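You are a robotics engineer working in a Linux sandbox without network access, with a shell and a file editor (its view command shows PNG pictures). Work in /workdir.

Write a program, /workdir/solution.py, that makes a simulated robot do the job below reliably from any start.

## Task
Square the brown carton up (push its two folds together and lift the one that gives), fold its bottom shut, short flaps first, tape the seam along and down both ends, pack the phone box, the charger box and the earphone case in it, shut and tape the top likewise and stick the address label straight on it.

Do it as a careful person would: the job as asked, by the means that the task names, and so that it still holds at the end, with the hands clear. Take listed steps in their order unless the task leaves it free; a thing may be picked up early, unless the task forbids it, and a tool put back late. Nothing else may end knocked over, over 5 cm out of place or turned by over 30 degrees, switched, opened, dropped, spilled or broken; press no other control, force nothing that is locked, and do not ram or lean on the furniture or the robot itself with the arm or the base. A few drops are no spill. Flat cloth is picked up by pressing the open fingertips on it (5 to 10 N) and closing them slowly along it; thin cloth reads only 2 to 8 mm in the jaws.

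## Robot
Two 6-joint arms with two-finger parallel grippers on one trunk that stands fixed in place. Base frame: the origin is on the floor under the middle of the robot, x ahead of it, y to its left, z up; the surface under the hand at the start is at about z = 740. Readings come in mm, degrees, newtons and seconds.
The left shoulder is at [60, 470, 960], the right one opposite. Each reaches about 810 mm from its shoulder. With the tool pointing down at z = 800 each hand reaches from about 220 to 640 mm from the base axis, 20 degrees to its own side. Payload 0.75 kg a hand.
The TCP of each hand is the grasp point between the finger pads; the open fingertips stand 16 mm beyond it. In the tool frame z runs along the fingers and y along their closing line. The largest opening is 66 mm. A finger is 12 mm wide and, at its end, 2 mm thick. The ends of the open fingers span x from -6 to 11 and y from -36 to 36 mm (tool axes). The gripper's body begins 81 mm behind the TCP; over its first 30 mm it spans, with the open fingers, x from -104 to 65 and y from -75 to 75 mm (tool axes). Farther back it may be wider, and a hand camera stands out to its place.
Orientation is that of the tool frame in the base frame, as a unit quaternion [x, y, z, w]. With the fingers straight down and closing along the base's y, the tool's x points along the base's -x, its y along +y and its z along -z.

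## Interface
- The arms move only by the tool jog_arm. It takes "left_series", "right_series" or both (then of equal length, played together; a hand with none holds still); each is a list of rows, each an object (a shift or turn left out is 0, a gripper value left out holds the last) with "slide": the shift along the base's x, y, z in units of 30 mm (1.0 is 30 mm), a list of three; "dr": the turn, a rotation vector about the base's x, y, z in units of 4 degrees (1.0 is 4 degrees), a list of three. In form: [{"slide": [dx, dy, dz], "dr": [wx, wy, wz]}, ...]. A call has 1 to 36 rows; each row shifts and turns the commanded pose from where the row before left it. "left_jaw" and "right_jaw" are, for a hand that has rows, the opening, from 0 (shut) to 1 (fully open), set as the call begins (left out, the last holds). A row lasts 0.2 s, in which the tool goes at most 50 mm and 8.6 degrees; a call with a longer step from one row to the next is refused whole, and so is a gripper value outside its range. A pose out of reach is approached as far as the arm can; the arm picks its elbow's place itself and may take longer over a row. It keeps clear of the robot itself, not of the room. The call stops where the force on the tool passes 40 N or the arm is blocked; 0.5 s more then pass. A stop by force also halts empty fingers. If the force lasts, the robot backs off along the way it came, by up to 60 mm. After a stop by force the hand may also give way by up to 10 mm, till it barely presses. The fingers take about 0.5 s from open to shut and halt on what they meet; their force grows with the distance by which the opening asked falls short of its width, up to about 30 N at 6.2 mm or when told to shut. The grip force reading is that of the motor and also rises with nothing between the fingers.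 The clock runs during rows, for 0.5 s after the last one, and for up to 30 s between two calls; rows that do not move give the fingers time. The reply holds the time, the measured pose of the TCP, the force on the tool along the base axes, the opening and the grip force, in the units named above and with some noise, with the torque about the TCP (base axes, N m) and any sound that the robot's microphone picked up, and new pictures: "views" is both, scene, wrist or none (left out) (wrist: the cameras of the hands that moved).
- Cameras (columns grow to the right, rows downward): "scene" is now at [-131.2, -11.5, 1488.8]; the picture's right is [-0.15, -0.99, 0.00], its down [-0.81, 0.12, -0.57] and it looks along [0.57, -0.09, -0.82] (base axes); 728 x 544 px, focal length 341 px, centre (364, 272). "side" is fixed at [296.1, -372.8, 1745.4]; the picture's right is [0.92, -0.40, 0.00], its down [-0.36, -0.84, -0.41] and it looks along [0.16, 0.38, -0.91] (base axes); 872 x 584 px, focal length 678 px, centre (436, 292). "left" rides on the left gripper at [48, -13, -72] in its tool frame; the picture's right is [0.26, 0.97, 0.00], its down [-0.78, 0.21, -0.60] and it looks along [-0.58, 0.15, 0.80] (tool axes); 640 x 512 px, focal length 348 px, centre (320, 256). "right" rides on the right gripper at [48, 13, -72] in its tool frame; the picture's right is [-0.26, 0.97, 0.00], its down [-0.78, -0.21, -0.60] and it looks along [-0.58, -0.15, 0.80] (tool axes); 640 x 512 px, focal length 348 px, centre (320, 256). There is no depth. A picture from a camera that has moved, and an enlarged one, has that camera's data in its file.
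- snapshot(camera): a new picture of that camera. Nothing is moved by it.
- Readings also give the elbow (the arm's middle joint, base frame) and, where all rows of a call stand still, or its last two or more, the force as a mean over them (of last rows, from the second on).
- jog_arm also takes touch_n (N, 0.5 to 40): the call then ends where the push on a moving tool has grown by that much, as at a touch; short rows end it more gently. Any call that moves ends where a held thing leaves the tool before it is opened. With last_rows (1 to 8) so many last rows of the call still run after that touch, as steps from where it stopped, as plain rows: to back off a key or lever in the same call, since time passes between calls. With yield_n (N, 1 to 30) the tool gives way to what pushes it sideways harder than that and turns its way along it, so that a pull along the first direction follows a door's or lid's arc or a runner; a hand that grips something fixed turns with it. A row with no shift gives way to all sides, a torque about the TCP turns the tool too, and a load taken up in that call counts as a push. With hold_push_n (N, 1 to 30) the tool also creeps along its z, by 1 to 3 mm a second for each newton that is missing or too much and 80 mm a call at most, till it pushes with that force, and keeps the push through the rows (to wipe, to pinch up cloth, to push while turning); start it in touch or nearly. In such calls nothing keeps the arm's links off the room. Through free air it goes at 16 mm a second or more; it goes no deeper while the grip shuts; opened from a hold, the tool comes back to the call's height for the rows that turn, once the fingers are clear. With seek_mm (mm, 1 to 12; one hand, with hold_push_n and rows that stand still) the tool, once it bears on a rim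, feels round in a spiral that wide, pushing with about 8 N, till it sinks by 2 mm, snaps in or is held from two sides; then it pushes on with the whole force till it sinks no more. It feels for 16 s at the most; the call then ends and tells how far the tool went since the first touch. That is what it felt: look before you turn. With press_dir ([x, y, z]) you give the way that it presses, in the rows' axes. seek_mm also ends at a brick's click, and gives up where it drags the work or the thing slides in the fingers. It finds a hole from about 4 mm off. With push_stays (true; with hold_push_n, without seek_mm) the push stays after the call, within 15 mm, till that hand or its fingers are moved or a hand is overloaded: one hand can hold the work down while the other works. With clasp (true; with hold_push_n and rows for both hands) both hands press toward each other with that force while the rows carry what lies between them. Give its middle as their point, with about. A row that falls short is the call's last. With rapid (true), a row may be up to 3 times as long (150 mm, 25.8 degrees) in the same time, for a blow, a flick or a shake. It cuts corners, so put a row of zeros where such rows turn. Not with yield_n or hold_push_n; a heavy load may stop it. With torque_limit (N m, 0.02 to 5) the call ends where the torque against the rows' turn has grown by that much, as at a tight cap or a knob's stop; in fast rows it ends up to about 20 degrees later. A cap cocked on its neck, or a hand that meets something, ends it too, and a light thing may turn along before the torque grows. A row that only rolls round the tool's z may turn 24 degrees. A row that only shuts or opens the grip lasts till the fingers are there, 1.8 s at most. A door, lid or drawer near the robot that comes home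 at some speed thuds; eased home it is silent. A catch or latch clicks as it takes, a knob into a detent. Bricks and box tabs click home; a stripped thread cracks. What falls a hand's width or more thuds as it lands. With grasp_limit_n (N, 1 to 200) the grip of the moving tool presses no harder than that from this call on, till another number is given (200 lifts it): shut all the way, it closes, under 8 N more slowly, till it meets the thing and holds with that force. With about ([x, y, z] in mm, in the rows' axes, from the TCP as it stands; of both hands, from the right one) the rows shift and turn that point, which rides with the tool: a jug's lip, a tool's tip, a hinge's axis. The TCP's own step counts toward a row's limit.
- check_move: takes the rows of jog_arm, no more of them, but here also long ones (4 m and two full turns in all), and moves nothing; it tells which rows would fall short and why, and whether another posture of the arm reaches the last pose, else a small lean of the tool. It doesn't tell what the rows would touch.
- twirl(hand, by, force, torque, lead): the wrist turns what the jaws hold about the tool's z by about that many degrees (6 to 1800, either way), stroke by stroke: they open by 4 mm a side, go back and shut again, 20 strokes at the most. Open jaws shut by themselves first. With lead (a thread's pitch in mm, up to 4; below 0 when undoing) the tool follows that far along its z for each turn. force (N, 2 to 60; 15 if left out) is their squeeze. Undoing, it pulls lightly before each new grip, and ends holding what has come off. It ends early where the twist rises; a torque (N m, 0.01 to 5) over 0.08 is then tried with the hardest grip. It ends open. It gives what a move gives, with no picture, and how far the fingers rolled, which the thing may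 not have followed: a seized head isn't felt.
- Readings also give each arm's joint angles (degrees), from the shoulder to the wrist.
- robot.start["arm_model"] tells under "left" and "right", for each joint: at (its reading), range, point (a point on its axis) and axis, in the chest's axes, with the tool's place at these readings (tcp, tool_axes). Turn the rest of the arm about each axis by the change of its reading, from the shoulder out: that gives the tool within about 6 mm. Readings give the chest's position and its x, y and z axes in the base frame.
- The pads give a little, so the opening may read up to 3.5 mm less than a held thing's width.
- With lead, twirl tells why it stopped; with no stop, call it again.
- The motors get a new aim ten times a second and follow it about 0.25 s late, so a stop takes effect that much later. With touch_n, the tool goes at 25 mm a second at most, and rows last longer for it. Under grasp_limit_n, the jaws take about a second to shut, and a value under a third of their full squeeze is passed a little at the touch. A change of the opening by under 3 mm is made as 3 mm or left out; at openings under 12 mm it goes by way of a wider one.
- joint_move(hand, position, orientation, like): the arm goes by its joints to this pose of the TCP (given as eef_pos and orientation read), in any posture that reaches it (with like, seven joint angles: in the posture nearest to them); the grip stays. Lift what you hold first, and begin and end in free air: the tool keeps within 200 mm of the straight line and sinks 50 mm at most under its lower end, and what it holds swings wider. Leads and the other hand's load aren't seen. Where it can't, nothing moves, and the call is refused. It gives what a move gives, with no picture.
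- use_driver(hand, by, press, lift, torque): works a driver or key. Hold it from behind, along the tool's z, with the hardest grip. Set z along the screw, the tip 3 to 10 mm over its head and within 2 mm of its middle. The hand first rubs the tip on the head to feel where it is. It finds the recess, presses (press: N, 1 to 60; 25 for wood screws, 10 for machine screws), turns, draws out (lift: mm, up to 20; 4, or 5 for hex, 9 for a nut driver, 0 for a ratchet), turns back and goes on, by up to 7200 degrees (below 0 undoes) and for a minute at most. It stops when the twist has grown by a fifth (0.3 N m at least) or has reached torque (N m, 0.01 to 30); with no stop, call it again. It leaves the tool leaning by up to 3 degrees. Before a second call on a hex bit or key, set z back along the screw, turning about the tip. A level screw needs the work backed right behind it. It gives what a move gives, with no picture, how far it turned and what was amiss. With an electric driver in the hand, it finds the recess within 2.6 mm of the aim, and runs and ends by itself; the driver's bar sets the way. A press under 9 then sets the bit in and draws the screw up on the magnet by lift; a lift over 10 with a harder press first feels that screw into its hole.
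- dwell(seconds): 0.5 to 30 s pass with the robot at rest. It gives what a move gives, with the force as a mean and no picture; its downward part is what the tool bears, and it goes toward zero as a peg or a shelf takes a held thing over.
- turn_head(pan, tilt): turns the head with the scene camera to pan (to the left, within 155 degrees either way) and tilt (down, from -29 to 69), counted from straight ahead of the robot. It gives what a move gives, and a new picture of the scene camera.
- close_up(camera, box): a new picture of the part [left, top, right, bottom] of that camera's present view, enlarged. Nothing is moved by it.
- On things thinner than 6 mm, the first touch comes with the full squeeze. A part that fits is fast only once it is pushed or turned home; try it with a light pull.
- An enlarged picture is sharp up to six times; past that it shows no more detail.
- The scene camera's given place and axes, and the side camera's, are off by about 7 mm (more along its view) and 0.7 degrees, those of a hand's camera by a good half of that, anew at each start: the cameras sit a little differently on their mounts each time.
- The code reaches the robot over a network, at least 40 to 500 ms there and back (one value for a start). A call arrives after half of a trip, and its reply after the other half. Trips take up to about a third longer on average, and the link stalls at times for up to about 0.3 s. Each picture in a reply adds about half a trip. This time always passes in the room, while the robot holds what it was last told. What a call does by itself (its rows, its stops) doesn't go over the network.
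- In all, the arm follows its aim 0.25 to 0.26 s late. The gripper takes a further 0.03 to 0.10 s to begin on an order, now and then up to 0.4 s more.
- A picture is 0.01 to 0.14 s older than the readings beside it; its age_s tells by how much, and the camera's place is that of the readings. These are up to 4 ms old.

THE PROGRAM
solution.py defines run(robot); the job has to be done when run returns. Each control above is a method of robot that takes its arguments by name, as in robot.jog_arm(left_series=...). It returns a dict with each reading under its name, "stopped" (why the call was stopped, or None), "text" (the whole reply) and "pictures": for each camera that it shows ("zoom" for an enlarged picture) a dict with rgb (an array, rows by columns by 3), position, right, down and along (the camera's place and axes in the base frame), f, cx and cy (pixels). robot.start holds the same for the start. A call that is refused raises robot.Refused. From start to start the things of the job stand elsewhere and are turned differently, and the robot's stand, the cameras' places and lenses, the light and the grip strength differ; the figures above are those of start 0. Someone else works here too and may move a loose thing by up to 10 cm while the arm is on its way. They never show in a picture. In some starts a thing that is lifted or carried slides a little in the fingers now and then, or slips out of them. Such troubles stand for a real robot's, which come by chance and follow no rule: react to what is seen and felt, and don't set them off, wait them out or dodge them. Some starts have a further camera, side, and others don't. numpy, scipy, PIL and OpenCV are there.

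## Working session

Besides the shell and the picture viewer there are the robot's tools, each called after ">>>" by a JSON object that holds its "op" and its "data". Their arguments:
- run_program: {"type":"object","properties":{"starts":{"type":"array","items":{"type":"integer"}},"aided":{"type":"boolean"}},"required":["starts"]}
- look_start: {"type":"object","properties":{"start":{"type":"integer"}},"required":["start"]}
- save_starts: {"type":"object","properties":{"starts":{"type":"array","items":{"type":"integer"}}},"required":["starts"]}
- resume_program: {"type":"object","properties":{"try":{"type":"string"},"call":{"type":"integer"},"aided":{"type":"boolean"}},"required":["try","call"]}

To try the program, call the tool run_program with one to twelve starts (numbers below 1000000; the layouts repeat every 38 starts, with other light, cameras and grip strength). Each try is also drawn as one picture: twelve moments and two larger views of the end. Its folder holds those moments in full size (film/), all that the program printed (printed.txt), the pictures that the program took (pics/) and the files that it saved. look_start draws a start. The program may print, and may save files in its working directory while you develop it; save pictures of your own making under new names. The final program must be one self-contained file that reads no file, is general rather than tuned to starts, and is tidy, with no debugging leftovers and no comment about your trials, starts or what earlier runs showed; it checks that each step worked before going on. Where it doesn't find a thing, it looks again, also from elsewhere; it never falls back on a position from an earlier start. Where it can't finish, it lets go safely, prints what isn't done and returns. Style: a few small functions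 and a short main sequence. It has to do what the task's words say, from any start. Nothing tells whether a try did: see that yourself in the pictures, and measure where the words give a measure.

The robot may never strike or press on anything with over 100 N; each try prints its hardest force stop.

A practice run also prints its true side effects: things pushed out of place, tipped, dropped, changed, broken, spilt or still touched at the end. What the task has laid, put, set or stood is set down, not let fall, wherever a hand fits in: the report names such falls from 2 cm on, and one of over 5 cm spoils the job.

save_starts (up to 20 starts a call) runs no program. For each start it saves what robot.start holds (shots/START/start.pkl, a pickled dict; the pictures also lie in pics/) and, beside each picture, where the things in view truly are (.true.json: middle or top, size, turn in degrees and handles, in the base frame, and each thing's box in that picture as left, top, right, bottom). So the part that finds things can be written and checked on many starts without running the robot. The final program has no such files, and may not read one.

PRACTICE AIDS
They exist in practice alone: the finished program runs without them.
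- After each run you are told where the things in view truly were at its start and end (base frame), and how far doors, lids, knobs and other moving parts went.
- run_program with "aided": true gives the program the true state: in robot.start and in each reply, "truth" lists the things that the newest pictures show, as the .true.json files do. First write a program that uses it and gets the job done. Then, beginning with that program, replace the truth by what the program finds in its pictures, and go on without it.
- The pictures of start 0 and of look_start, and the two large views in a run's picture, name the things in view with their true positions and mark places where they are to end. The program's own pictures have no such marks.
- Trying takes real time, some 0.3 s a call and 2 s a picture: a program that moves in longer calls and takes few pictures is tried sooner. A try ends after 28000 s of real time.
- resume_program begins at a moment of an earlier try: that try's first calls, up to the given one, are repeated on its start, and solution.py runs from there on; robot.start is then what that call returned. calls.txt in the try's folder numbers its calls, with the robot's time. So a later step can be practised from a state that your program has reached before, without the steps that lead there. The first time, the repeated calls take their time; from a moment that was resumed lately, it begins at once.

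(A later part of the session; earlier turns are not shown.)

```bash
cd /workdir; cat src/scene.py src/square.py
```

```text
# ---------------------------------------------------------------- where things are

# A standing carton: the middle of its upper rim, at the height of the long flaps' hinges, the way of its seam,
# how far it is off square, how far its upper flaps are folded in, from the side that the seam points to on, and whether tape holds them.
Box = namedtuple('Box', 'top along skew flaps taped', defaults=(0.0, UPRIGHT, False))
# A lying carton: the middle of its lower right edge, the way to its left fold, and how far it is open.
Tube = namedtuple('Tube', 'corner along opening')
SURE = {'phone box': 0.33, 'charger box': 0.33, 'earphone case': 0.28, 'label': 0.33, 'tape gun': 0.3, 'held gun': 0.2, 'carton': 0.26}


class Scene:
    """Where the things of the job were last seen."""

    def __init__(self):
        self.edge = self.mat = self.carton = self.tube = self.box = self.gun = self.gun_home = self.label = None
        self.goods, self.misses = {}, []

    @property
    def feeder(self):
        return [self.label, Thing(self.label.centre + 26 * self.label.along, self.label.along, (120, 122, 75))] if self.label else []

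    def obstacles(self):
        gun = self.gun and Thing(at_height(self.gun.p + self.gun.R @ vec(-141, 51, 0), TABLE), self.gun.R[:, 0], (307, 125, 58))
        return [thing for thing in (self.carton, gun, *self.feeder, *self.goods.values()) if thing]

    def note(self, name, values):
        centre, along = vec(*values[:2], TABLE), level(values[2])
        if name == 'tape gun':
            self.gun = self.gun_home = lying_gun(GUN_HUB, *values)
        elif name == 'label':
            self.label = Thing(centre, along, SIZES[name])
        else:
            self.goods[name] = Thing(centre, along, SIZES[name])

    def note_tube(self, x, y, yaw, opening):
        along, overhang, height = level(yaw), SHORT * cos(opening), SHORT * sin(opening) + 2 * CARD
        self.box, self.tube = None, Tube(vec(x, y, TABLE) + along * (overhang - LONG / 2), along, opening)
        self.carton = Thing(vec(x, y, TABLE) + along * overhang / 2, along, (LONG + abs(overhang), WALL + 2 * FLAP, height))

    def note_box(self, box):
        rise, spread = FLAP * cos(min(map(abs, box.flaps))), -FLAP * sin(min(0, *box.flaps))
        self.box, self.carton = box, Thing(at_height(box.top, TABLE), box.along, (LONG + 8, SHORT + 8 + 2 * spread, box.top[2] - TABLE + rise + 2))


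def make_sure(rig, name, point, radius, match_in):
    """Looks, if need be again and from elsewhere, till the views give a good match; gives its values."""
    for views in views_of(rig, point, radius):
        match = match_in(views)
        if match.score > SURE[name]:
            return match.values
    raise Trouble(f'the {name} is nowhere to be seen')


def find(rig, name, near=None):
    """Finds a good, the label or the tape gun: near a place, or else wherever such a thing may lie."""
    def look_within(middle, reach):
        rig.scene.note(name, make_sure(rig, name, vec(*middle, TABLE + 30), max(reach) + 110,
                                       lambda views: search(views, KINDS[name], vec(*middle, 0), reach, swing)))

    *area, swing = {'label': ((610, 110), (170, 200), 50), 'tape gun': ((520, -500), (170, 170), 50)}.get(name, ((450, 10), (220, 290), 90))
    if near is not None:
        with suppress(Trouble):
            return look_within(near[:2], (125, 125))
    look_within(*area)


def find_fallen_gun(rig):
    """Finds the tape gun by its handle, whichever way round and up it has come to lie."""
    def model(values, eye):
        return gun_at(lying_gun(GUN_HANDLE, *values), eye)

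    def match_in(views):
        views = [view.without(rig.scene.carton) for view in views]
        (x, y, yaw), score = search(views, HANDLE, middle, (230, 300), 90)
        options = (locate(views, model, [vec(x, y, yaw + about, upturned)], (16, 16), 6, 4, 1, vec(10, 10, 5, 0.1))
                   for about, upturned in product((0, 180), (0, 1)))
        return max(options, key=lambda match: match.score)._replace(score=score)

    middle = vec(440, -340, 0)
    rig.scene.gun = lying_gun(GUN_HANDLE, *make_sure(rig, 'tape gun', middle + TABLE * Z, 380, match_in))
    return rig.scene.gun


def confirm(rig, arm, name, centre, along):
    """Looks from a hand at a thing that it is about to take; tells whether it is still there, and notes just where."""
    views = [look(rig, arm.camera)]
    match = locate(views, KINDS[name].model, [vec(*centre[:2], yaw_of(along))], (10, 10), 8, 4, 1)
    if match.score > 0.7 * SURE[name]:
        rig.scene.note(name, match.values)
    return match.score > 0.7 * SURE[name]


def match_flat(views):
    values, score = locate(views, LYING, [vec(420, -240, 90)], (190, 210), 110, 10, 5)
    return Match(np.r_[values, 2], score)


def roof_of(tube):
    """The middle of the lying carton's upper wall."""
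    return tube.corner + tube.along * (LONG / 2 - SHORT * cos(tube.opening)) + Z * (SHORT * sin(tube.opening) + 1.5 * CARD)


def match_tube(views, tube, reach, swing):
    """The best match of the lying carton, however far it is open, within reach and swing of where it is expected."""
    spread = vec(10, 10, 5, 8)
    guesses = [vec(*roof_of(tube._replace(opening=opening))[:2], yaw_of(tube.along), opening) for opening in (2, 30, 55, 88)]
    values = locate(views, LYING, guesses, reach, swing, 8, 1, spread).values
    return refine(views, LYING, tune(views, LYING, values, 3, np.arange(2, 110, 3)), spread)


def find_flat(rig):
    rig.scene.note_tube(*make_sure(rig, 'carton', vec(430, -170, TABLE), 400, match_flat))


def find_tube(rig):
    tube = rig.scene.tube
    rig.scene.note_tube(*make_sure(rig, 'carton', tube.corner + 35 * tube.along + 60 * Z, 290, lambda views: match_tube(views, tube, (45, 70), 16)))


def match_box(views, box, reach, swing, skews=(0,)):
    """The best match of the standing carton, within reach and swing of where it is expected."""
    model, spread = BOTTOM_UP if box.top[2] > TABLE + WALL + FLAP / 2 else TOP_UP, vec(10, 10, 5, 5, 8, 8, 8, 8)
    guesses = [vec(*box.top[:2], yaw_of(box.along), box.skew + skew, *box.flaps) for skew in skews]
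    values = locate(views, model, guesses, (reach, reach), swing, 7, 2, spread).values
    long, short = np.arange(-42, 91, 4), np.arange(-10, 103, 4)
    for index, options in ((3, values[3] + steps(9, 3)), (5, long), (7, long), (4, short), (6, short)):
        if not box.taped and (index % 2 or min(values[5::2]) < 70):
            values = tune(views, model, values, index, options)
    return refine(views, model, values, spread)


def find_box(rig, box, reach=28, swing=12):
    """Finds the standing carton, which is expected as given."""
    def match_in(views):
        match = match_box(views, box, reach, swing)
        return match if match.score > 0.31 else max(match, match_box(views, box, 120, 35, (-7, 0, 7)), key=lambda match: match.score)

    x, y, yaw, skew, *flaps = make_sure(rig, 'carton', box.top - 20 * Z, 190 + reach, match_in)
    rig.scene.note_box(Box(vec(x, y, box.top[2]), level(yaw), skew, tuple(flaps), box.taped))
    return rig.scene.box


def find_loose_carton(rig):
    """Finds the carton, whose flaps are still straight, whether it lies flat, lies open or stands."""
    def match_in(views):
        return max(match_flat(views), match_tube(views, Tube(middle - 35 * Y, Y, 2), (130, 150), 45), match_box(views, box, 130, 90, (-7, 0, 7)),
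                   key=lambda match: match.score)

    middle = vec(410, -170, TABLE)
    box = Box(middle + vec(0, 50, FLAP + WALL), level(125))
    x, y, yaw, *more = make_sure(rig, 'carton', middle + 60 * Z, 400, match_in)
    if len(more) == 1:
        rig.scene.note_tube(x, y, yaw, *more)
    else:
        rig.scene.note_box(Box(vec(x, y, box.top[2]), level(yaw), more[0], tuple(more[1:])))


def survey(rig):
    rig.retire()
    rig.scene.edge, rig.scene.mat = bare_wood(look(rig, rig.head))
    for name in KINDS:
        find(rig, name)
    find_flat(rig)
# ---------------------------------------------------------------- squaring up

SEAM = level(137)       # how the seam runs while the carton is worked on
FLAT = 10               # up to this opening the carton counts as flat


def work_spot(scene):
    """Where the carton stands, within reach of both hands, while its bottom is shut."""
    return vec(max(372, scene.edge + 68), -106, TABLE)


def packing_spot(scene):
    x = work_spot(scene)[0]
    return vec(x, -SHOULDER[1] - math.sqrt(638 ** 2 - (x - SHOULDER[0]) ** 2), TABLE)


def flat_goal(scene):
    """Where the flat carton is squared up: on the table, and with room for a hand between it and the tape gun."""
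    return vec(max(375, scene.edge + 70), max(-190, (scene.gun.p + scene.gun.R @ GUN_HANDLE)[1] + 340), TABLE)


def ramp(x, *points):
    """Piecewise linear in x, through points given as x, y, x, y, ..."""
    return float(np.interp(x, points[::2], points[1::2]))


def in_step(moments):
    """A list of {arm: pose} as {arm: list of poses}."""
    return {arm: [moment[arm] for moment in moments] for arm in moments[0]}


def drag_paths(arm, stops):
    """The paths of a hand's fingertips on those points of the flat carton that it reaches at all stops."""
    paths = []
    for length, width in product(np.linspace(-160, 160, 9), np.linspace(-100, 100, 5)):
        points = [centre + along * length + cross(along, Z) * width + 12 * Z for centre, along in stops]
        home = arm.homeward(points[0])
        options = ([Pose(p, leaning(home, lean, x=home)) for p in points] for lean in (12, 25, 34, 41, 47))
        paths += islice((path for path in options if all(pose.p[0] > 290 and arm.reaches(pose) for pose in path)), 1)
    return paths


def plan_drag(rig, flat, goal):
    """Paths for both hands that take the flat carton as far toward its goal as they can; else one for the right hand."""
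    def merit(paths):
        points = np.array([[pose.p for pose in path] for path in paths])
        apart = points[0] - points[-1]
        return min(norm(apart[0]), 300) - norm(points[:, 0].mean(0) - flat.centre) - 1000 * (apart[:, 1].min() < 170)

    swing = wrap(90 - yaw_of(flat.along))
    for arms, part in product((rig.arms, [rig.right]), (1, 0.7, 0.5, 0.3)):
        stops = [(flat.centre + (goal - flat.centre) * s, turn(Z, swing * s) @ flat.along) for s in np.linspace(0, part, 6)]
        best = max(product(*(drag_paths(arm, stops) for arm in arms)), key=merit, default=None)
        if best and (len(arms) == 1 or merit(best) > 0):
            return dict(zip(arms, best))
    raise Trouble('the flat carton is out of reach')


def drag_flat(rig, paths, press):
    """Slides the flat carton along under the fingertips."""
    rig.swing({arm: arm.raised(path[0], 100) for arm, path in paths.items()}, jaws={arm: 0 for arm in paths})
    rig.reach({arm: shifted(path[0], 12 * Z) for arm, path in paths.items()})
    rig.move({arm: shifted(path[0], ZERO, -press * Z) for arm, path in paths.items()}, speed=8)
    rig.move({arm: [shifted(b, ZERO, 1.6 * (b.p - a.p) / max(norm(b.p - a.p), 4) - press * Z) for a, b in zip(path, path[1:])]
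              for arm, path in paths.items()}, speed=12)
    rig.move({arm: [path[-1], arm.raised(path[-1], 100)] for arm, path in paths.items()})


def at_folds(rig, corner, along, angle=0.0, tilt=0.0, force=0.0, out=0.0, up=0.0):
    """Both hands at the folds of the tube that is open by angle and stands on its lower corner, tilted."""
    left = corner + LONG * (along * cos(tilt) + Z * sin(tilt))
    right = corner + SHORT * (Z * sin(angle - tilt) - along * cos(angle - tilt))
    push = force * unit(left - right)
    lean_left, lean_right = ramp(left[2] - TABLE, 5, 29, 45, 48), ramp(angle, 7, 28, 40, 40)
    return {rig.left: Pose(left + along * out + Z * up, leaning(along, lean_left, x=cross(Z, along)), -push * min(1, tilt / 4)),
            rig.right: Pose(right - along * (out + 5) + Z * (up + 3), leaning(-along, lean_right, x=-along), push)}


def squeeze_open(rig, tube):
    """Pushes the folds together, lifting the right one, until the tube is bent well past square."""
    def hands(*state, **offsets):
        return {arm: shifted(pose, errors[arm], pose.force) for arm, pose in at_folds(rig, corner, along, *state, **offsets).items()}

    (left, right), (corner, along, opening) = rig.arms, tube
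    start, errors = opening if opening > FLAT else 0, dict.fromkeys(rig.arms, ZERO)
    rig.swing(hands(start, out=13, up=90), jaws={left: 0, right: 30})
    rig.reach(hands(start, out=13, up=40))
    rig.move(hands(start, out=13, up=9), speed=15)
    if start:
        rig.feel({left: -Z})
        errors = {left: left.pose.p - hands()[left].p, right: 13 * along}
        rig.move({right: hands(start, 0, 3)[right]}, speed=5)
    else:
        rig.feel({left: -Z, right: -Z})
        hover = Pose(right.pose.p + 0.5 * Z, right.target.R)
        rig.move({right: [hover, shifted(hover, along * ((left.pose.p - hover.p) @ along - LONG - SHORT + 8))]}, speed=6)
        rig.move({right: Pose(right.pose.p, hover.R, 10 * along)}, speed=4)
        errors = {arm: arm.pose.p - pose.p for arm, pose in hands().items()}
        for angle, force in ((3, 13), (7, 14), (7, 26), (15, 15)):
            rig.move({right: hands(angle, 0, force)[right]}, speed=5)
    rig.move(in_step([hands(angle, ramp(angle, max(15, start), 0, 125, 35), ramp(angle, 30, 11, 60, 5))
                      for angle in (22, 30, 50, 70, 90, 110, 128) if angle > start]), speed=8)
    rig.wait(60)
    rig.move(in_step([hands(120, 22, 2), hands(108, 11), hands(92, 4), hands(85, 2, out=5)]), speed=8)
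    rig.move(hands(90, out=40, up=40), speed=12)
    rig.move({arm: shifted(arm.target, vec(0, 50 * arm.side, 150)) for arm in rig.arms})


def stand_on_top_flaps(rig, tube, spot):
    """Takes the lying tube by its upper bottom flap and stands it bottom up."""
    hand, along, away = rig.right, tube.along, cross(tube.along, Z)
    pinch = roof_of(tube) - away * (WALL / 2 + FLAP - 34)
    height = WALL + 2 * FLAP - 34

    def pitched(degrees):
        return frame(away * cos(degrees) - Z * sin(degrees), x=-along)

    R = pitched(28)
    before = Pose(pinch - 75 * R[:, 2], R)
    rig.swing({hand: shifted(before, 60 * Z)}, jaws={hand: 66})
    rig.reach({hand: before})
    rig.move({hand: Pose(pinch - 8 * Z, R)}, speed=15)
    rig.move({hand: Pose(pinch + 8 * Z, R)}, jaws={hand: 0}, speed=4, rest=2)
    hanging = vec(392, -110, TABLE + height + 30)
    rig.move({hand: [Pose(pinch + (hanging - pinch) * s + Z * 50 * sin(180 * s), pitched(28 + 62 * s))
                     for s in np.linspace(0.1, 1, 10)]}, speed=15)
    start, swing = hanging - away * SHORT / 2, wrap(yaw_of(-SEAM) - yaw_of(along))
    path = [Pose(start + (at_height(spot, start[2]) - start) * s + turn(Z, swing * s) @ away * (SHORT + CARD) / 2,
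                 turn(Z, swing * s) @ pitched(90)) for s in np.linspace(0.1, 1, 10)]
    rig.reach({hand: path})
    rig.move({hand: shifted(path[-1], -32 * Z, -Z)}, speed=6)
    rig.grip(hand, 40)
    rig.move({hand: shifted(path[-1], 60 * Z)}, speed=15)
    return Box(at_height(spot, TABLE + FLAP + WALL), SEAM, -6)


def line_flat_up(rig):
    """Brings the flat carton to where it is squared up."""
    goal = flat_goal(rig.scene)
    for press in (5, 7, 9, 11, 11, 11, 11):
        flat = rig.scene.carton
        if norm(flat.centre - goal) < 14 and abs(wrap(yaw_of(flat.along) - 90)) < 5:
            return
        drag_flat(rig, plan_drag(rig, flat, goal), press)
        find_flat(rig)
    raise Trouble('the flat carton does not slide')


def square_up(rig):
    scene = rig.scene
    for _ in range(4):
        if scene.box or scene.tube.opening > 75:
            break
        for _ in range(2 if scene.tube.opening < FLAT else 0):
            clear_the_way(rig)
            line_flat_up(rig)
        squeeze_open(rig, scene.tube)
        find_tube(rig)
    else:
        raise Trouble('the carton does not open')
    if not scene.box:
        box = stand_on_top_flaps(rig, scene.tube, work_spot(scene))
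        scene.carton = with_spread_flaps(box.top, box.along)
        find_box(rig, box, 60, 25)
```

```bash
cd /workdir; cat src/goods.py src/flaps.py
```

```text
# ---------------------------------------------------------------- goods

FLOOR, OVER_FLAPS, GOOD_WEIGHT = TABLE + 7, TABLE + 220, 1.0
# Where each good goes in the carton: how far along the seam, how far beyond it, and at what height it comes to rest.
STOWAGE = {'phone box': (-26, 34, FLOOR), 'charger box': (-18, -37, FLOOR), 'earphone case': (-5, 30, FLOOR + 34)}
# A hand with its fingers either side of a good, tipped by lean toward the good's length and by slant about it.
Grip = namedtuple('Grip', 'arm good lean slant', defaults=(0,))


def gap(thing, others):
    """The least room on the table between a thing, which may be at many places, and others."""
    rooms = []
    for other in others:
        axes = np.array([way for along in (thing.along, other.along) for way in (along, cross(Z, along))])
        extents = np.abs(axes @ axes.T) @ vec(*thing.size[:2], *other.size[:2]) / 2
        rooms.append((np.abs((thing.centre - other.centre) @ axes.T) - extents).max(-1))
    return np.min(rooms, axis=0)


def aspects(good):
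    """A good as it lies for a hand that comes from either end, or from either side if the jaws span its length."""
    length, width, height = good.size
    turned = Thing(good.centre, cross(Z, good.along), (width, length, height))
    return [aspect._replace(along=aspect.along * way) for aspect in [good, turned][:1 + (length < 60)] for way in (1, -1)]


def pose_for(grip):
    good, lean = grip.good, grip.lean
    height = max(6 + lean / 8 + abs(grip.slant) / 2, good.size[2] - 18)
    return Pose(at_height(good.centre, TABLE + height), turn(good.along, grip.slant) @ leaning(good.along, lean, x=good.along))


def usable(grip, others):
    low = pose_for(grip)
    poses, opening = (low, shifted(low, 50 * Z)), min(66, grip.good.size[1] + 16)
    return all(map(grip.arm.reaches, poses)) and all(grip.arm.clearance(pose, others, opening) > 3 for pose in poses)


def grips_on(rig, good, others, leans=(20, 28, 10, 38, 45), slants=(0, 10, -10, 16, -16)):
    """The ways to grip a good where it lies, the handiest first, except those that have missed."""
    options = (Grip(arm, aspect, lean, slant) for slant in slants if good.size[1] < 55 or not slant
               for lean in leans for aspect in aspects(good) for arm in rig.arms if aspect.along @ arm.homeward(good.centre) > -0.4)
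    return (grip for grip in options if usable(grip, others) and not any(row_count(pose_for(grip), miss, 8, 6) == 1 for miss in rig.scene.misses))


def as_seen(grip, good):
    """The same grip on a good that lies a little otherwise."""
    return grip._replace(good=max(aspects(good), key=lambda aspect: aspect.along @ grip.good.along))


def take(rig, name, grip):
    """Grips a good and gives the grip it is held with; None if that did not work out."""
    arm, width = grip.arm, grip.good.size[1]
    rig.retire(rig.arms[arm is rig.left])
    rig.swing({arm: arm.raised(shifted(pose_for(grip), 45 * grip.good.along), 100)}, jaws={arm: width + 16})
    for height in (50, 25):
        if not confirm(rig, arm, name, *rig.scene.goods[name][:2]):
            break
        grip = as_seen(grip, rig.scene.goods[name])
        rig.reach({arm: shifted(pose_for(grip), height * Z)}, speed=15)
    else:
        pose = pose_for(grip)
        rig.move({arm: shifted(pose, 7 * Z)}, speed=6)
        if arm.lag()[2] > -7:
            rig.move({arm: pose}, speed=6)
            rig.grip(arm, 0, grasp_limit_n=18)
            if abs(arm.width + 1.5 - width) < 6:
                del rig.scene.goods[name]
                arm.hold(arm.pose, GOOD_WEIGHT, [(pose.R.T @ grip.good.along * way * grip.good.size[0] / 3, 25) for way in (-1, 1)])
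                return grip
            rig.grip(arm, 66, grasp_limit_n=200)
        rig.scene.misses.append(pose)
    rig.move({arm: arm.raised(arm.target, 70)})
    return None


def put_down(rig, name, grip):
    arm, pose = grip.arm, pose_for(grip)
    rig.move({arm: arm.raised(arm.target, 50)})
    rig.swing({arm: arm.raised(pose, 100)})
    rig.reach({arm: shifted(pose, 25 * Z)})
    rig.move({arm: shifted(pose, -2 * Z)}, speed=8)
    arm.release()
    rig.grip(arm, grip.good.size[1] + 14, grasp_limit_n=200)
    rig.scene.goods[name] = grip.good
    rig.move({arm: [shifted(pose, 50 * Z), arm.raised(pose, 120)]})


def lies_in_carton(rig, name):
    """Looks down into the open carton for the colour of a good."""
    hand, box = rig.left, rig.scene.box
    rig.swing({hand: hand.camera.aiming(at_height(box.top + 45 * box.along, 1050), at_height(box.top, FLOOR))}, jaws={hand: 66})
    view = look(rig, hand.camera); inlook(rig,view,box)
    places, contrast = contrasts(view, KINDS[name], box.top, (110, 110))
    inside = np.all(np.abs((places - box.top[:2]) @ np.c_[box.along, cross(Z, box.along)][:2]) < (85, 52), axis=-1)
    return contrast[inside].max() > 0.1


def stow(rig, name, grip):
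    """Lowers the held good into the carton, with the hand slanted so that it fits between the flaps."""
    def pose(part, height):
        slant = -0.43 * aside * part
        p = at_height(box.top, height + source.p[2] - TABLE + width / 2 * abs(sin(slant)))
        return Pose(p + t * ramp(part, 0.3, -15, 1, along) + cross(t, Z) * aside * part, turn(t, slant) @ leaning(t, 28, x=t))

    arm, source, width = grip.arm, pose_for(grip), grip.good.size[1]
    rig.move({arm: arm.raised(source, OVER_FLAPS - source.p[2])})
    box = find_box(rig, rig.scene.box)
    t, (along, aside, floor) = box.along, STOWAGE[name]
    inside = [pose(0.3, box.top[2] + 20), pose(0.5, box.top[2] - 16), pose(1, max(floor + 10, FLOOR + 46)), pose(1, floor - 2)]
    above = arm.raised(inside[0], OVER_FLAPS - inside[0].p[2])
    rig.swing({arm: above})
    rig.reach({arm: inside[0]}, speed=15); psee(rig,'0',name,box,arm)
    rig.move({arm: inside[1:]}, speed=8); psee(rig,'in',name,box,arm)
    arm.release()
    rig.grip(arm, width + 8, grasp_limit_n=200)
    rig.move({arm: inside[-2::-1] + [above]}, speed=12); psee(rig,'out',name,box,arm)


def with_spread_flaps(centre, along):
    return Thing(at_height(centre, TABLE), along, (LONG + 10, SHORT + 80, WALL + FLAP + 4))


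def zones_in_use(scene):
    """Where the carton and the hands will be before the goods are packed."""
    flat, goal = scene.carton, flat_goal(scene)
    sweep = [Thing(flat.centre + (goal - flat.centre) * s, turn(Z, wrap(90 - yaw_of(flat.along)) * s) @ flat.along, flat.size)
             for s in np.linspace(0.2, 1, 5)]
    return sweep + [Thing(goal, Y, (400, 260)), Thing(goal + 215 * Y, Y, (90, 50)), Thing(work_spot(scene) + 15 * SEAM, SEAM, (290, 190))]


class Clearing:
    """Plans how to shift the goods out of the carton's way, to places from which they can be packed."""

    def __init__(self, rig, scene):
        self.rig, self.scene = rig, scene
        self.in_use, self.box = zones_in_use(scene), with_spread_flaps(packing_spot(scene), SEAM)
        self.spots = np.array([(x, y, TABLE) for x in scene.edge + np.arange(30, 350, 10) for y in np.arange(-400, scene.mat, 10)
                               if norm((x, -abs(y)) - SHOULDER[:2]) < 610])
        self.bounds = [Thing(vec(scene.edge - 500, 0, TABLE), X, (1000, 4000)), Thing(vec(0, scene.mat + 520, TABLE), X, (4000, 1000))]

    def packable(self, name, goods, leans=(28, 20, 38)):
        later = [goods[other] for other in list(STOWAGE)[list(STOWAGE).index(name) + 1:]]
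        return any(grips_on(self.rig, goods[name], later + self.scene.feeder + [self.box], leans, (0,)))

    def untidiness(self, goods):
        return sum(2 if gap(good, self.in_use) < -2 else not self.packable(name, goods) for name, good in goods.items())

    def shifts(self, name, goods):
        """Grips to take a good with and to put it down with: at the nearest free place, the foremost and the hindmost."""
        good, others = goods[name], [goods[other] for other in goods if other != name] + self.scene.feeder
        sources = list(islice(grips_on(self.rig, good, others + [self.scene.carton]), 8))
        places = []
        for along in (good.along, X, Y, level(45), level(135)):
            anywhere = Thing(self.spots, along, good.size)
            free = (gap(anywhere, self.in_use + self.bounds + [self.scene.carton]) > 7) & (gap(anywhere, others) > 15)
            places += [Thing(spot, along, good.size) for spot in self.spots[free]]
        for order in (lambda p: norm(p - good.centre), lambda p: p[0] - p[1] / 4, lambda p: -p[0] - p[1]):
            options = ((source, Grip(source.arm, aspect, source.lean), place)
                       for place in sorted(places if sources else [], key=lambda place: order(place.centre))
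                       if self.packable(name, {**goods, name: place}, (28, 20))
                       for source in sources for aspect in aspects(place) if aspect.size == source.good.size)
            yield from islice((option for option in options if usable(option[1], others + [self.scene.carton])), 1)

    def plan(self):
        """The fewest shifts, as (name, grip to take, grip to put down), that leave the goods as tidy as can be."""
        trials = [([], self.scene.goods)]
        best, least = [], math.inf
        for moves, goods in trials:
            untidiness = self.untidiness(goods)
            if untidiness < least:
                best, least = moves, untidiness
            if not least:
                break
            for name in [name for name in goods if all(name != move[0] for move in moves)]:
                trials += [(moves + [(name, source, goal)], {**goods, name: place}) for source, goal, place in self.shifts(name, goods)]
        return best


def fetch(rig, name, grip, deliver):
    """Picks a good up and delivers it; after trouble it is set down where it was. Gives the place where to look for it."""
    arm = grip.arm
    try:
        if grip := take(rig, name, grip):
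            rig.move({arm: shifted(arm.target, 50 * Z)}, speed=15)
            deliver(grip)
    except Dropped:
        rig.move({arm: arm.raised(arm.target, max(0, OVER_FLAPS - arm.target.p[2]))}, jaws={arm: 50}, grasp_limit_n=200)
    except Trouble:
        if arm.load:
            rig.move({arm: arm.raised(arm.target, 80)})
            put_down(rig, name, grip)
        raise
    return arm.pose.p


def clear_the_way(rig):
    for _ in range(8):
        moves = Clearing(rig, rig.scene).plan()
        if not moves:
            break
        name, source, goal = moves[0]
        find(rig, name, fetch(rig, name, source, lambda grip: put_down(rig, name, goal)))


def pack_good(rig, name):
    scene = rig.scene
    place = scene.goods[name].centre if name in scene.goods else None
    for _ in range(6):
        if name not in scene.goods and lies_in_carton(rig, name):
            return
        spread_long_flaps(rig)
        find(rig, name, place)
        others = [good for other, good in scene.goods.items() if other != name] + scene.feeder + [scene.carton]
        grip = next(grips_on(rig, scene.goods[name], others, (28, 20, 38)), None)
        if not grip:
            raise Trouble(f'the {name} is out of reach')
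        place = fetch(rig, name, grip, lambda grip: stow(rig, name, grip))
        find_box(rig, scene.box)
    raise Trouble(f'the {name} cannot be picked up')
# ---------------------------------------------------------------- flaps

SPREAD = -30    # how the long flaps stand while the carton is packed


def hinge_of(box, side):
    """The middle of the hinge of the flap on one side (degrees from the seam), and the way that its wall faces."""
    square, skewed = turn(Z, side) @ box.along, turn(Z, side + box.skew) @ box.along
    if side % 180:
        return box.top + skewed * (SHORT + CARD) / 2, square
    return box.top + square * (LONG + CARD) / 2 - 4 * Z, skewed


def with_flaps(box, angle, *sides):
    return box._replace(flaps=tuple(angle if 90 * i in sides else flap for i, flap in enumerate(box.flaps)))


def moved_to(box, spot, part=1.0):
    """The carton this part of the way to a spot, and to having its seam run as it should."""
    return box._replace(top=box.top + at_height(spot - box.top, 0) * part,
                        along=turn(Z, wrap(yaw_of(SEAM) - yaw_of(box.along)) * part) @ box.along)


def pinching(box, side, angle, radius, shift, R):
    """A hand round a flap that is folded in by angle; it is shifted along the hinge, and lies as R at the upright flap."""
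    hinge, outward = hinge_of(box, side)
    tilt = turn(cross(outward, Z), angle)
    return Pose(hinge + shift + tilt @ Z * radius, tilt @ R)


def on_flap(box, side, angle, radius, R, gap=0.0, moment=0.0):
    """Fingertips on the outside of a flap that is folded in by angle, bearing on it with this moment."""
    hinge, outward = hinge_of(box, side)
    normal = Z * sin(angle) + outward * cos(angle)
    clear = CARD / 2 + 6 * abs(R[:, 0] @ normal) + gap
    return Pose(hinge + (Z * cos(angle) - outward * sin(angle)) * radius + normal * clear, R, -normal * moment / radius)


def flap_grip(rig, box, side, angle, radius=44):
    """A hand round the flap on one side, as {arm: pose}."""
    arm, way, shift, lean = (rig.left, 0, 72, 38) if side % 180 else (rig.right, 90 + box.skew, -33, 25)
    toward = turn(Z, way) @ box.along
    return {arm: pinching(box, side, angle, radius, toward * shift, leaning(toward, lean, x=toward))}


def bend_flap(rig, box, goal, side, bend):
    """Pinches a flap, draws the carton to its goal, bends the flap in and lets it spring back.

    A fresh crease is so stiff that a push would only skew or shift the carton.
    """
    start = box.flaps[side // 90]
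    (arm, above), = flap_grip(rig, box, side, start, 115).items()
    rig.swing({arm: above}, jaws={arm: 60})
    rig.reach(flap_grip(rig, box, side, start), speed=15)
    rig.grip(arm, 0)
    rig.move(in_step([flap_grip(rig, goal, side, angle) for angle in np.linspace(start, bend, 5)]), speed=12, rest=3); flaps(rig,'bent',arm.width)
    rig.move(flap_grip(rig, goal, side, bend / 2), speed=15)
    rig.grip(arm, 30)
    rig.move(in_step([flap_grip(rig, goal, side, bend / 2, 100), flap_grip(rig, goal, side, 15, 125)]))


def break_creases(rig, spot, *sides):
    """Bends these flaps in till they stay a little that way, and brings the carton to its spot."""
    for side in sides:
        for _ in range(3):
            box, bend = rig.scene.box, 50 if side % 180 else 58
            if box.flaps[side // 90] > 13:
                break
            bend_flap(rig, box, moved_to(box, spot), side, bend)
            find_box(rig, with_flaps(moved_to(box, spot), bend / 2, side))
        else:
            raise Trouble('a flap does not bend')


def on_short_flap(box, arm, angle, radius, twist=0.0, **bearing):
    R = leaning(box.along * arm.side, ramp(angle, 60, 19 + 5 * arm.side, 135, 14, 160, 4), x=turn(Z, twist) @ box.along)
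    return on_flap(box._replace(skew=0), 90 - 90 * arm.side, angle, radius, R, **bearing)


def push_short_flaps(rig, box, depths):
    """Folds both short flaps in at once with open fingers, then creases them to these angles, so that they stay down."""
    def hands(angle, radius, **bearing):
        return {arm: on_short_flap(box, arm, min(angle, depth), radius, **bearing) for arm, depth in zip(rig.arms, depths)}

    def creasing(angle, **bearing):
        return hands(angle, 32, twist=-28, **bearing)       # twisted, the hands fit between the long flaps

    rig.swing({arm: arm.raised(pose, 45) for arm, pose in hands(0, 55, gap=15).items()}, jaws={rig.left: 66, rig.right: 66})
    rig.reach(hands(0, 55, gap=15))
    rig.move(in_step([hands(angle, 55, moment=3.2 * (angle - 15)) for angle in (15, 40, 65, 90)]), speed=12, rest=2); flaps(rig,'level')
    rig.move(in_step([hands(65, 55), hands(40, 55, gap=6)]), speed=15)
    rig.reach(creasing(40, gap=6), jaws={rig.left: 0, rig.right: 0}, rest=2)
    rig.move(in_step([creasing(angle, moment=min(3.2 * (angle - 40), 200)) for angle in (65, 90, 115, 135, max(depths))]), speed=12); flaps(rig,'deep')
    rig.wait(25)
    rig.move(in_step([creasing(135), creasing(110), creasing(70), creasing(45, gap=30)]), speed=15)


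def fold_short_flaps(rig, spot, rests):
    """A crease springs back to six tenths of its deepest bend; the short flaps must rest low, or the long ones jam on them."""
    def lacking():
        return np.subtract(rests, rig.scene.box.flaps[::2])

    depths = np.divide(rests, 0.6) + 8
    for _ in range(4):
        if lacking().max() < 0:
            break
        break_creases(rig, spot, 0, 180)
        push_short_flaps(rig, rig.scene.box, depths)
        find_box(rig, with_flaps(rig.scene.box._replace(skew=0), 92, 0, 180))
        depths = depths + np.clip(lacking() / 0.6 + 4, -10, 10)
    if lacking().max() > 4:
        raise Trouble('the short flaps do not stay down')


def on_long_flap(box, arm, angle, gap=0.0, moment=0.0):
    """Shut fingers on the long flap of this hand."""
    toward = unit(cross(box.along, Z) + box.along) * arm.side
    radius = ramp(angle, 30, 52, 54, 63, 70, 63, 90, 54)
    return on_flap(box, 180 + 90 * arm.side, angle, radius, leaning(toward, 55, x=toward), gap, moment)


def push_long_flaps(rig, *arms):
    """Folds in the long flaps of these hands against the spring of their creases, and leaves the hands pressing on them."""
    box = rig.scene.box
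    rests = {arm: box.flaps[2 + arm.side] for arm in arms}

    def hands(angle, gap=0.0):
        return {arm: on_long_flap(box, arm, angle, gap, np.clip(10 * (angle - rest), 0, 320)) for arm, rest in rests.items()}

    start = min(rests.values())
    rig.swing(hands(start - 25, 35), jaws={arm: 0 for arm in arms})
    rig.reach(hands(start - 15, 10)); flaps(rig,'before')
    for angles in np.array_split(np.arange(90, start, -12)[::-1], 3): rig.move(in_step([hands(angle) for angle in angles]), speed=12); flaps(rig,angles[-1])
    rig.wait(10)


def across_seam(box):
    """The left hand's open fingers on both long flaps."""
    return Pose(box.top + box.along * 58 + 6 * Z, leaning(box.along, 45, x=box.along))


def press_on(rig, pose, opening):
    """Takes the left hand off where it is, and holds the flaps down with it at this pose."""
    left = rig.left
    rig.move({left: [shifted(left.target, ZERO), shifted(left.target, 30 * Z)]}, speed=15)
    rig.swing({left: shifted(pose, 75 * Z)}, jaws={left: opening})
    rig.reach({left: shifted(pose, 60 * Z)})
    rig.move({left: [shifted(pose, ZERO, -4 * Z), shifted(pose, ZERO, -14 * Z)]}, speed=10)


def hold_shut(rig):
    """Lets the left hand take both long flaps over, which frees the right one."""
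    (left, right), box = rig.arms, find_box(rig, rig.scene.box._replace(flaps=SHUT))
    if left.busy:
        rig.move({left: [on_long_flap(box, left, angle, gap) for angle, gap in ((70, 0), (50, 5), (55, 25))]}, speed=15)
    press_on(rig, across_seam(box), 66); flaps(rig,'across')
    if right.busy:
        rig.move({right: [on_long_flap(box, right, 90), on_long_flap(box, right, 70, 70)]})
    if min(find_box(rig, box._replace(flaps=SHUT)).flaps[1::2]) < 76:
        raise Trouble('the long flaps do not shut')


def fold_bottom(rig):
    spot = work_spot(rig.scene)
    fold_short_flaps(rig, spot, (91, 91))
    break_creases(rig, spot, 270, 90)
    push_long_flaps(rig, *rig.arms)


def fold_top(rig):
    """The long flaps go in one by one: the goods leave the right short flap too high for them unless it is held down."""
    left, right = rig.arms

    def holding(angle, **bearing):
        return {right: on_short_flap(rig.scene.box._replace(top=rig.scene.box.top + cross(Z, SEAM) * 30), right, angle, 45, **bearing)}

    fold_short_flaps(rig, work_spot(rig.scene), (91, 73))
    rig.swing(holding(70, gap=60))
    rig.reach(holding(70, gap=15))
    rig.move(holding(97, moment=40), speed=10); flaps(rig,'held')
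    break_creases(rig, rig.scene.box.top, 270)
    push_long_flaps(rig, left)
    rig.move({left: left.target._replace(force=-11 * Z)})
    rig.move(holding(70, gap=90))
    find_box(rig, with_flaps(rig.scene.box, 90, 270))
    push_long_flaps(rig, right)


def spread_long_flaps(rig):
    """Draws the open carton to where it is packed and bends both long flaps out, to make room for a hand."""
    def pose(arm, where, angle=None, radius=44):
        toward, angle = where.along * arm.side, where.flaps[2 + arm.side] if angle is None else angle
        return pinching(where, 180 + 90 * arm.side, angle, radius, toward * 25, leaning(toward, 25, x=where.along))

    spot = packing_spot(rig.scene)
    for _ in range(3):
        box, goal = rig.scene.box, moved_to(rig.scene.box, spot)
        if max(box.flaps[1::2]) < -15 and norm(box.top - goal.top) < 20 and box.along @ SEAM > cos(8):
            return
        for arm, where in ((rig.right, box), (rig.left, goal)):
            rig.swing({arm: pose(arm, where, radius=115)}, jaws={arm: 60})
            rig.reach({arm: pose(arm, where)}, speed=15)
            rig.grip(arm, 0)
            rig.reach({arm: [pose(arm, moved_to(where, spot, part)) for part in np.linspace(0.1, 1, 10)]}, speed=12); flaps(rig,'drawn')
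        rig.move({arm: [pose(arm, goal, angle) for angle in np.linspace(box.flaps[2 + arm.side], -62, 6)] for arm in rig.arms}, speed=12, rest=10); flaps(rig,'bent')
        rig.move({arm: pose(arm, goal, SPREAD) for arm in rig.arms}, speed=15)
        rig.move({arm: arm.target for arm in rig.arms}, jaws={arm: 30 for arm in rig.arms}, rest=3)
        rig.move({arm: [pose(arm, goal, SPREAD, 100), pose(arm, goal, -15, 135)] for arm in rig.arms})
        find_box(rig, with_flaps(goal, SPREAD, 90, 270))
    raise Trouble('the long flaps do not stay spread')
```

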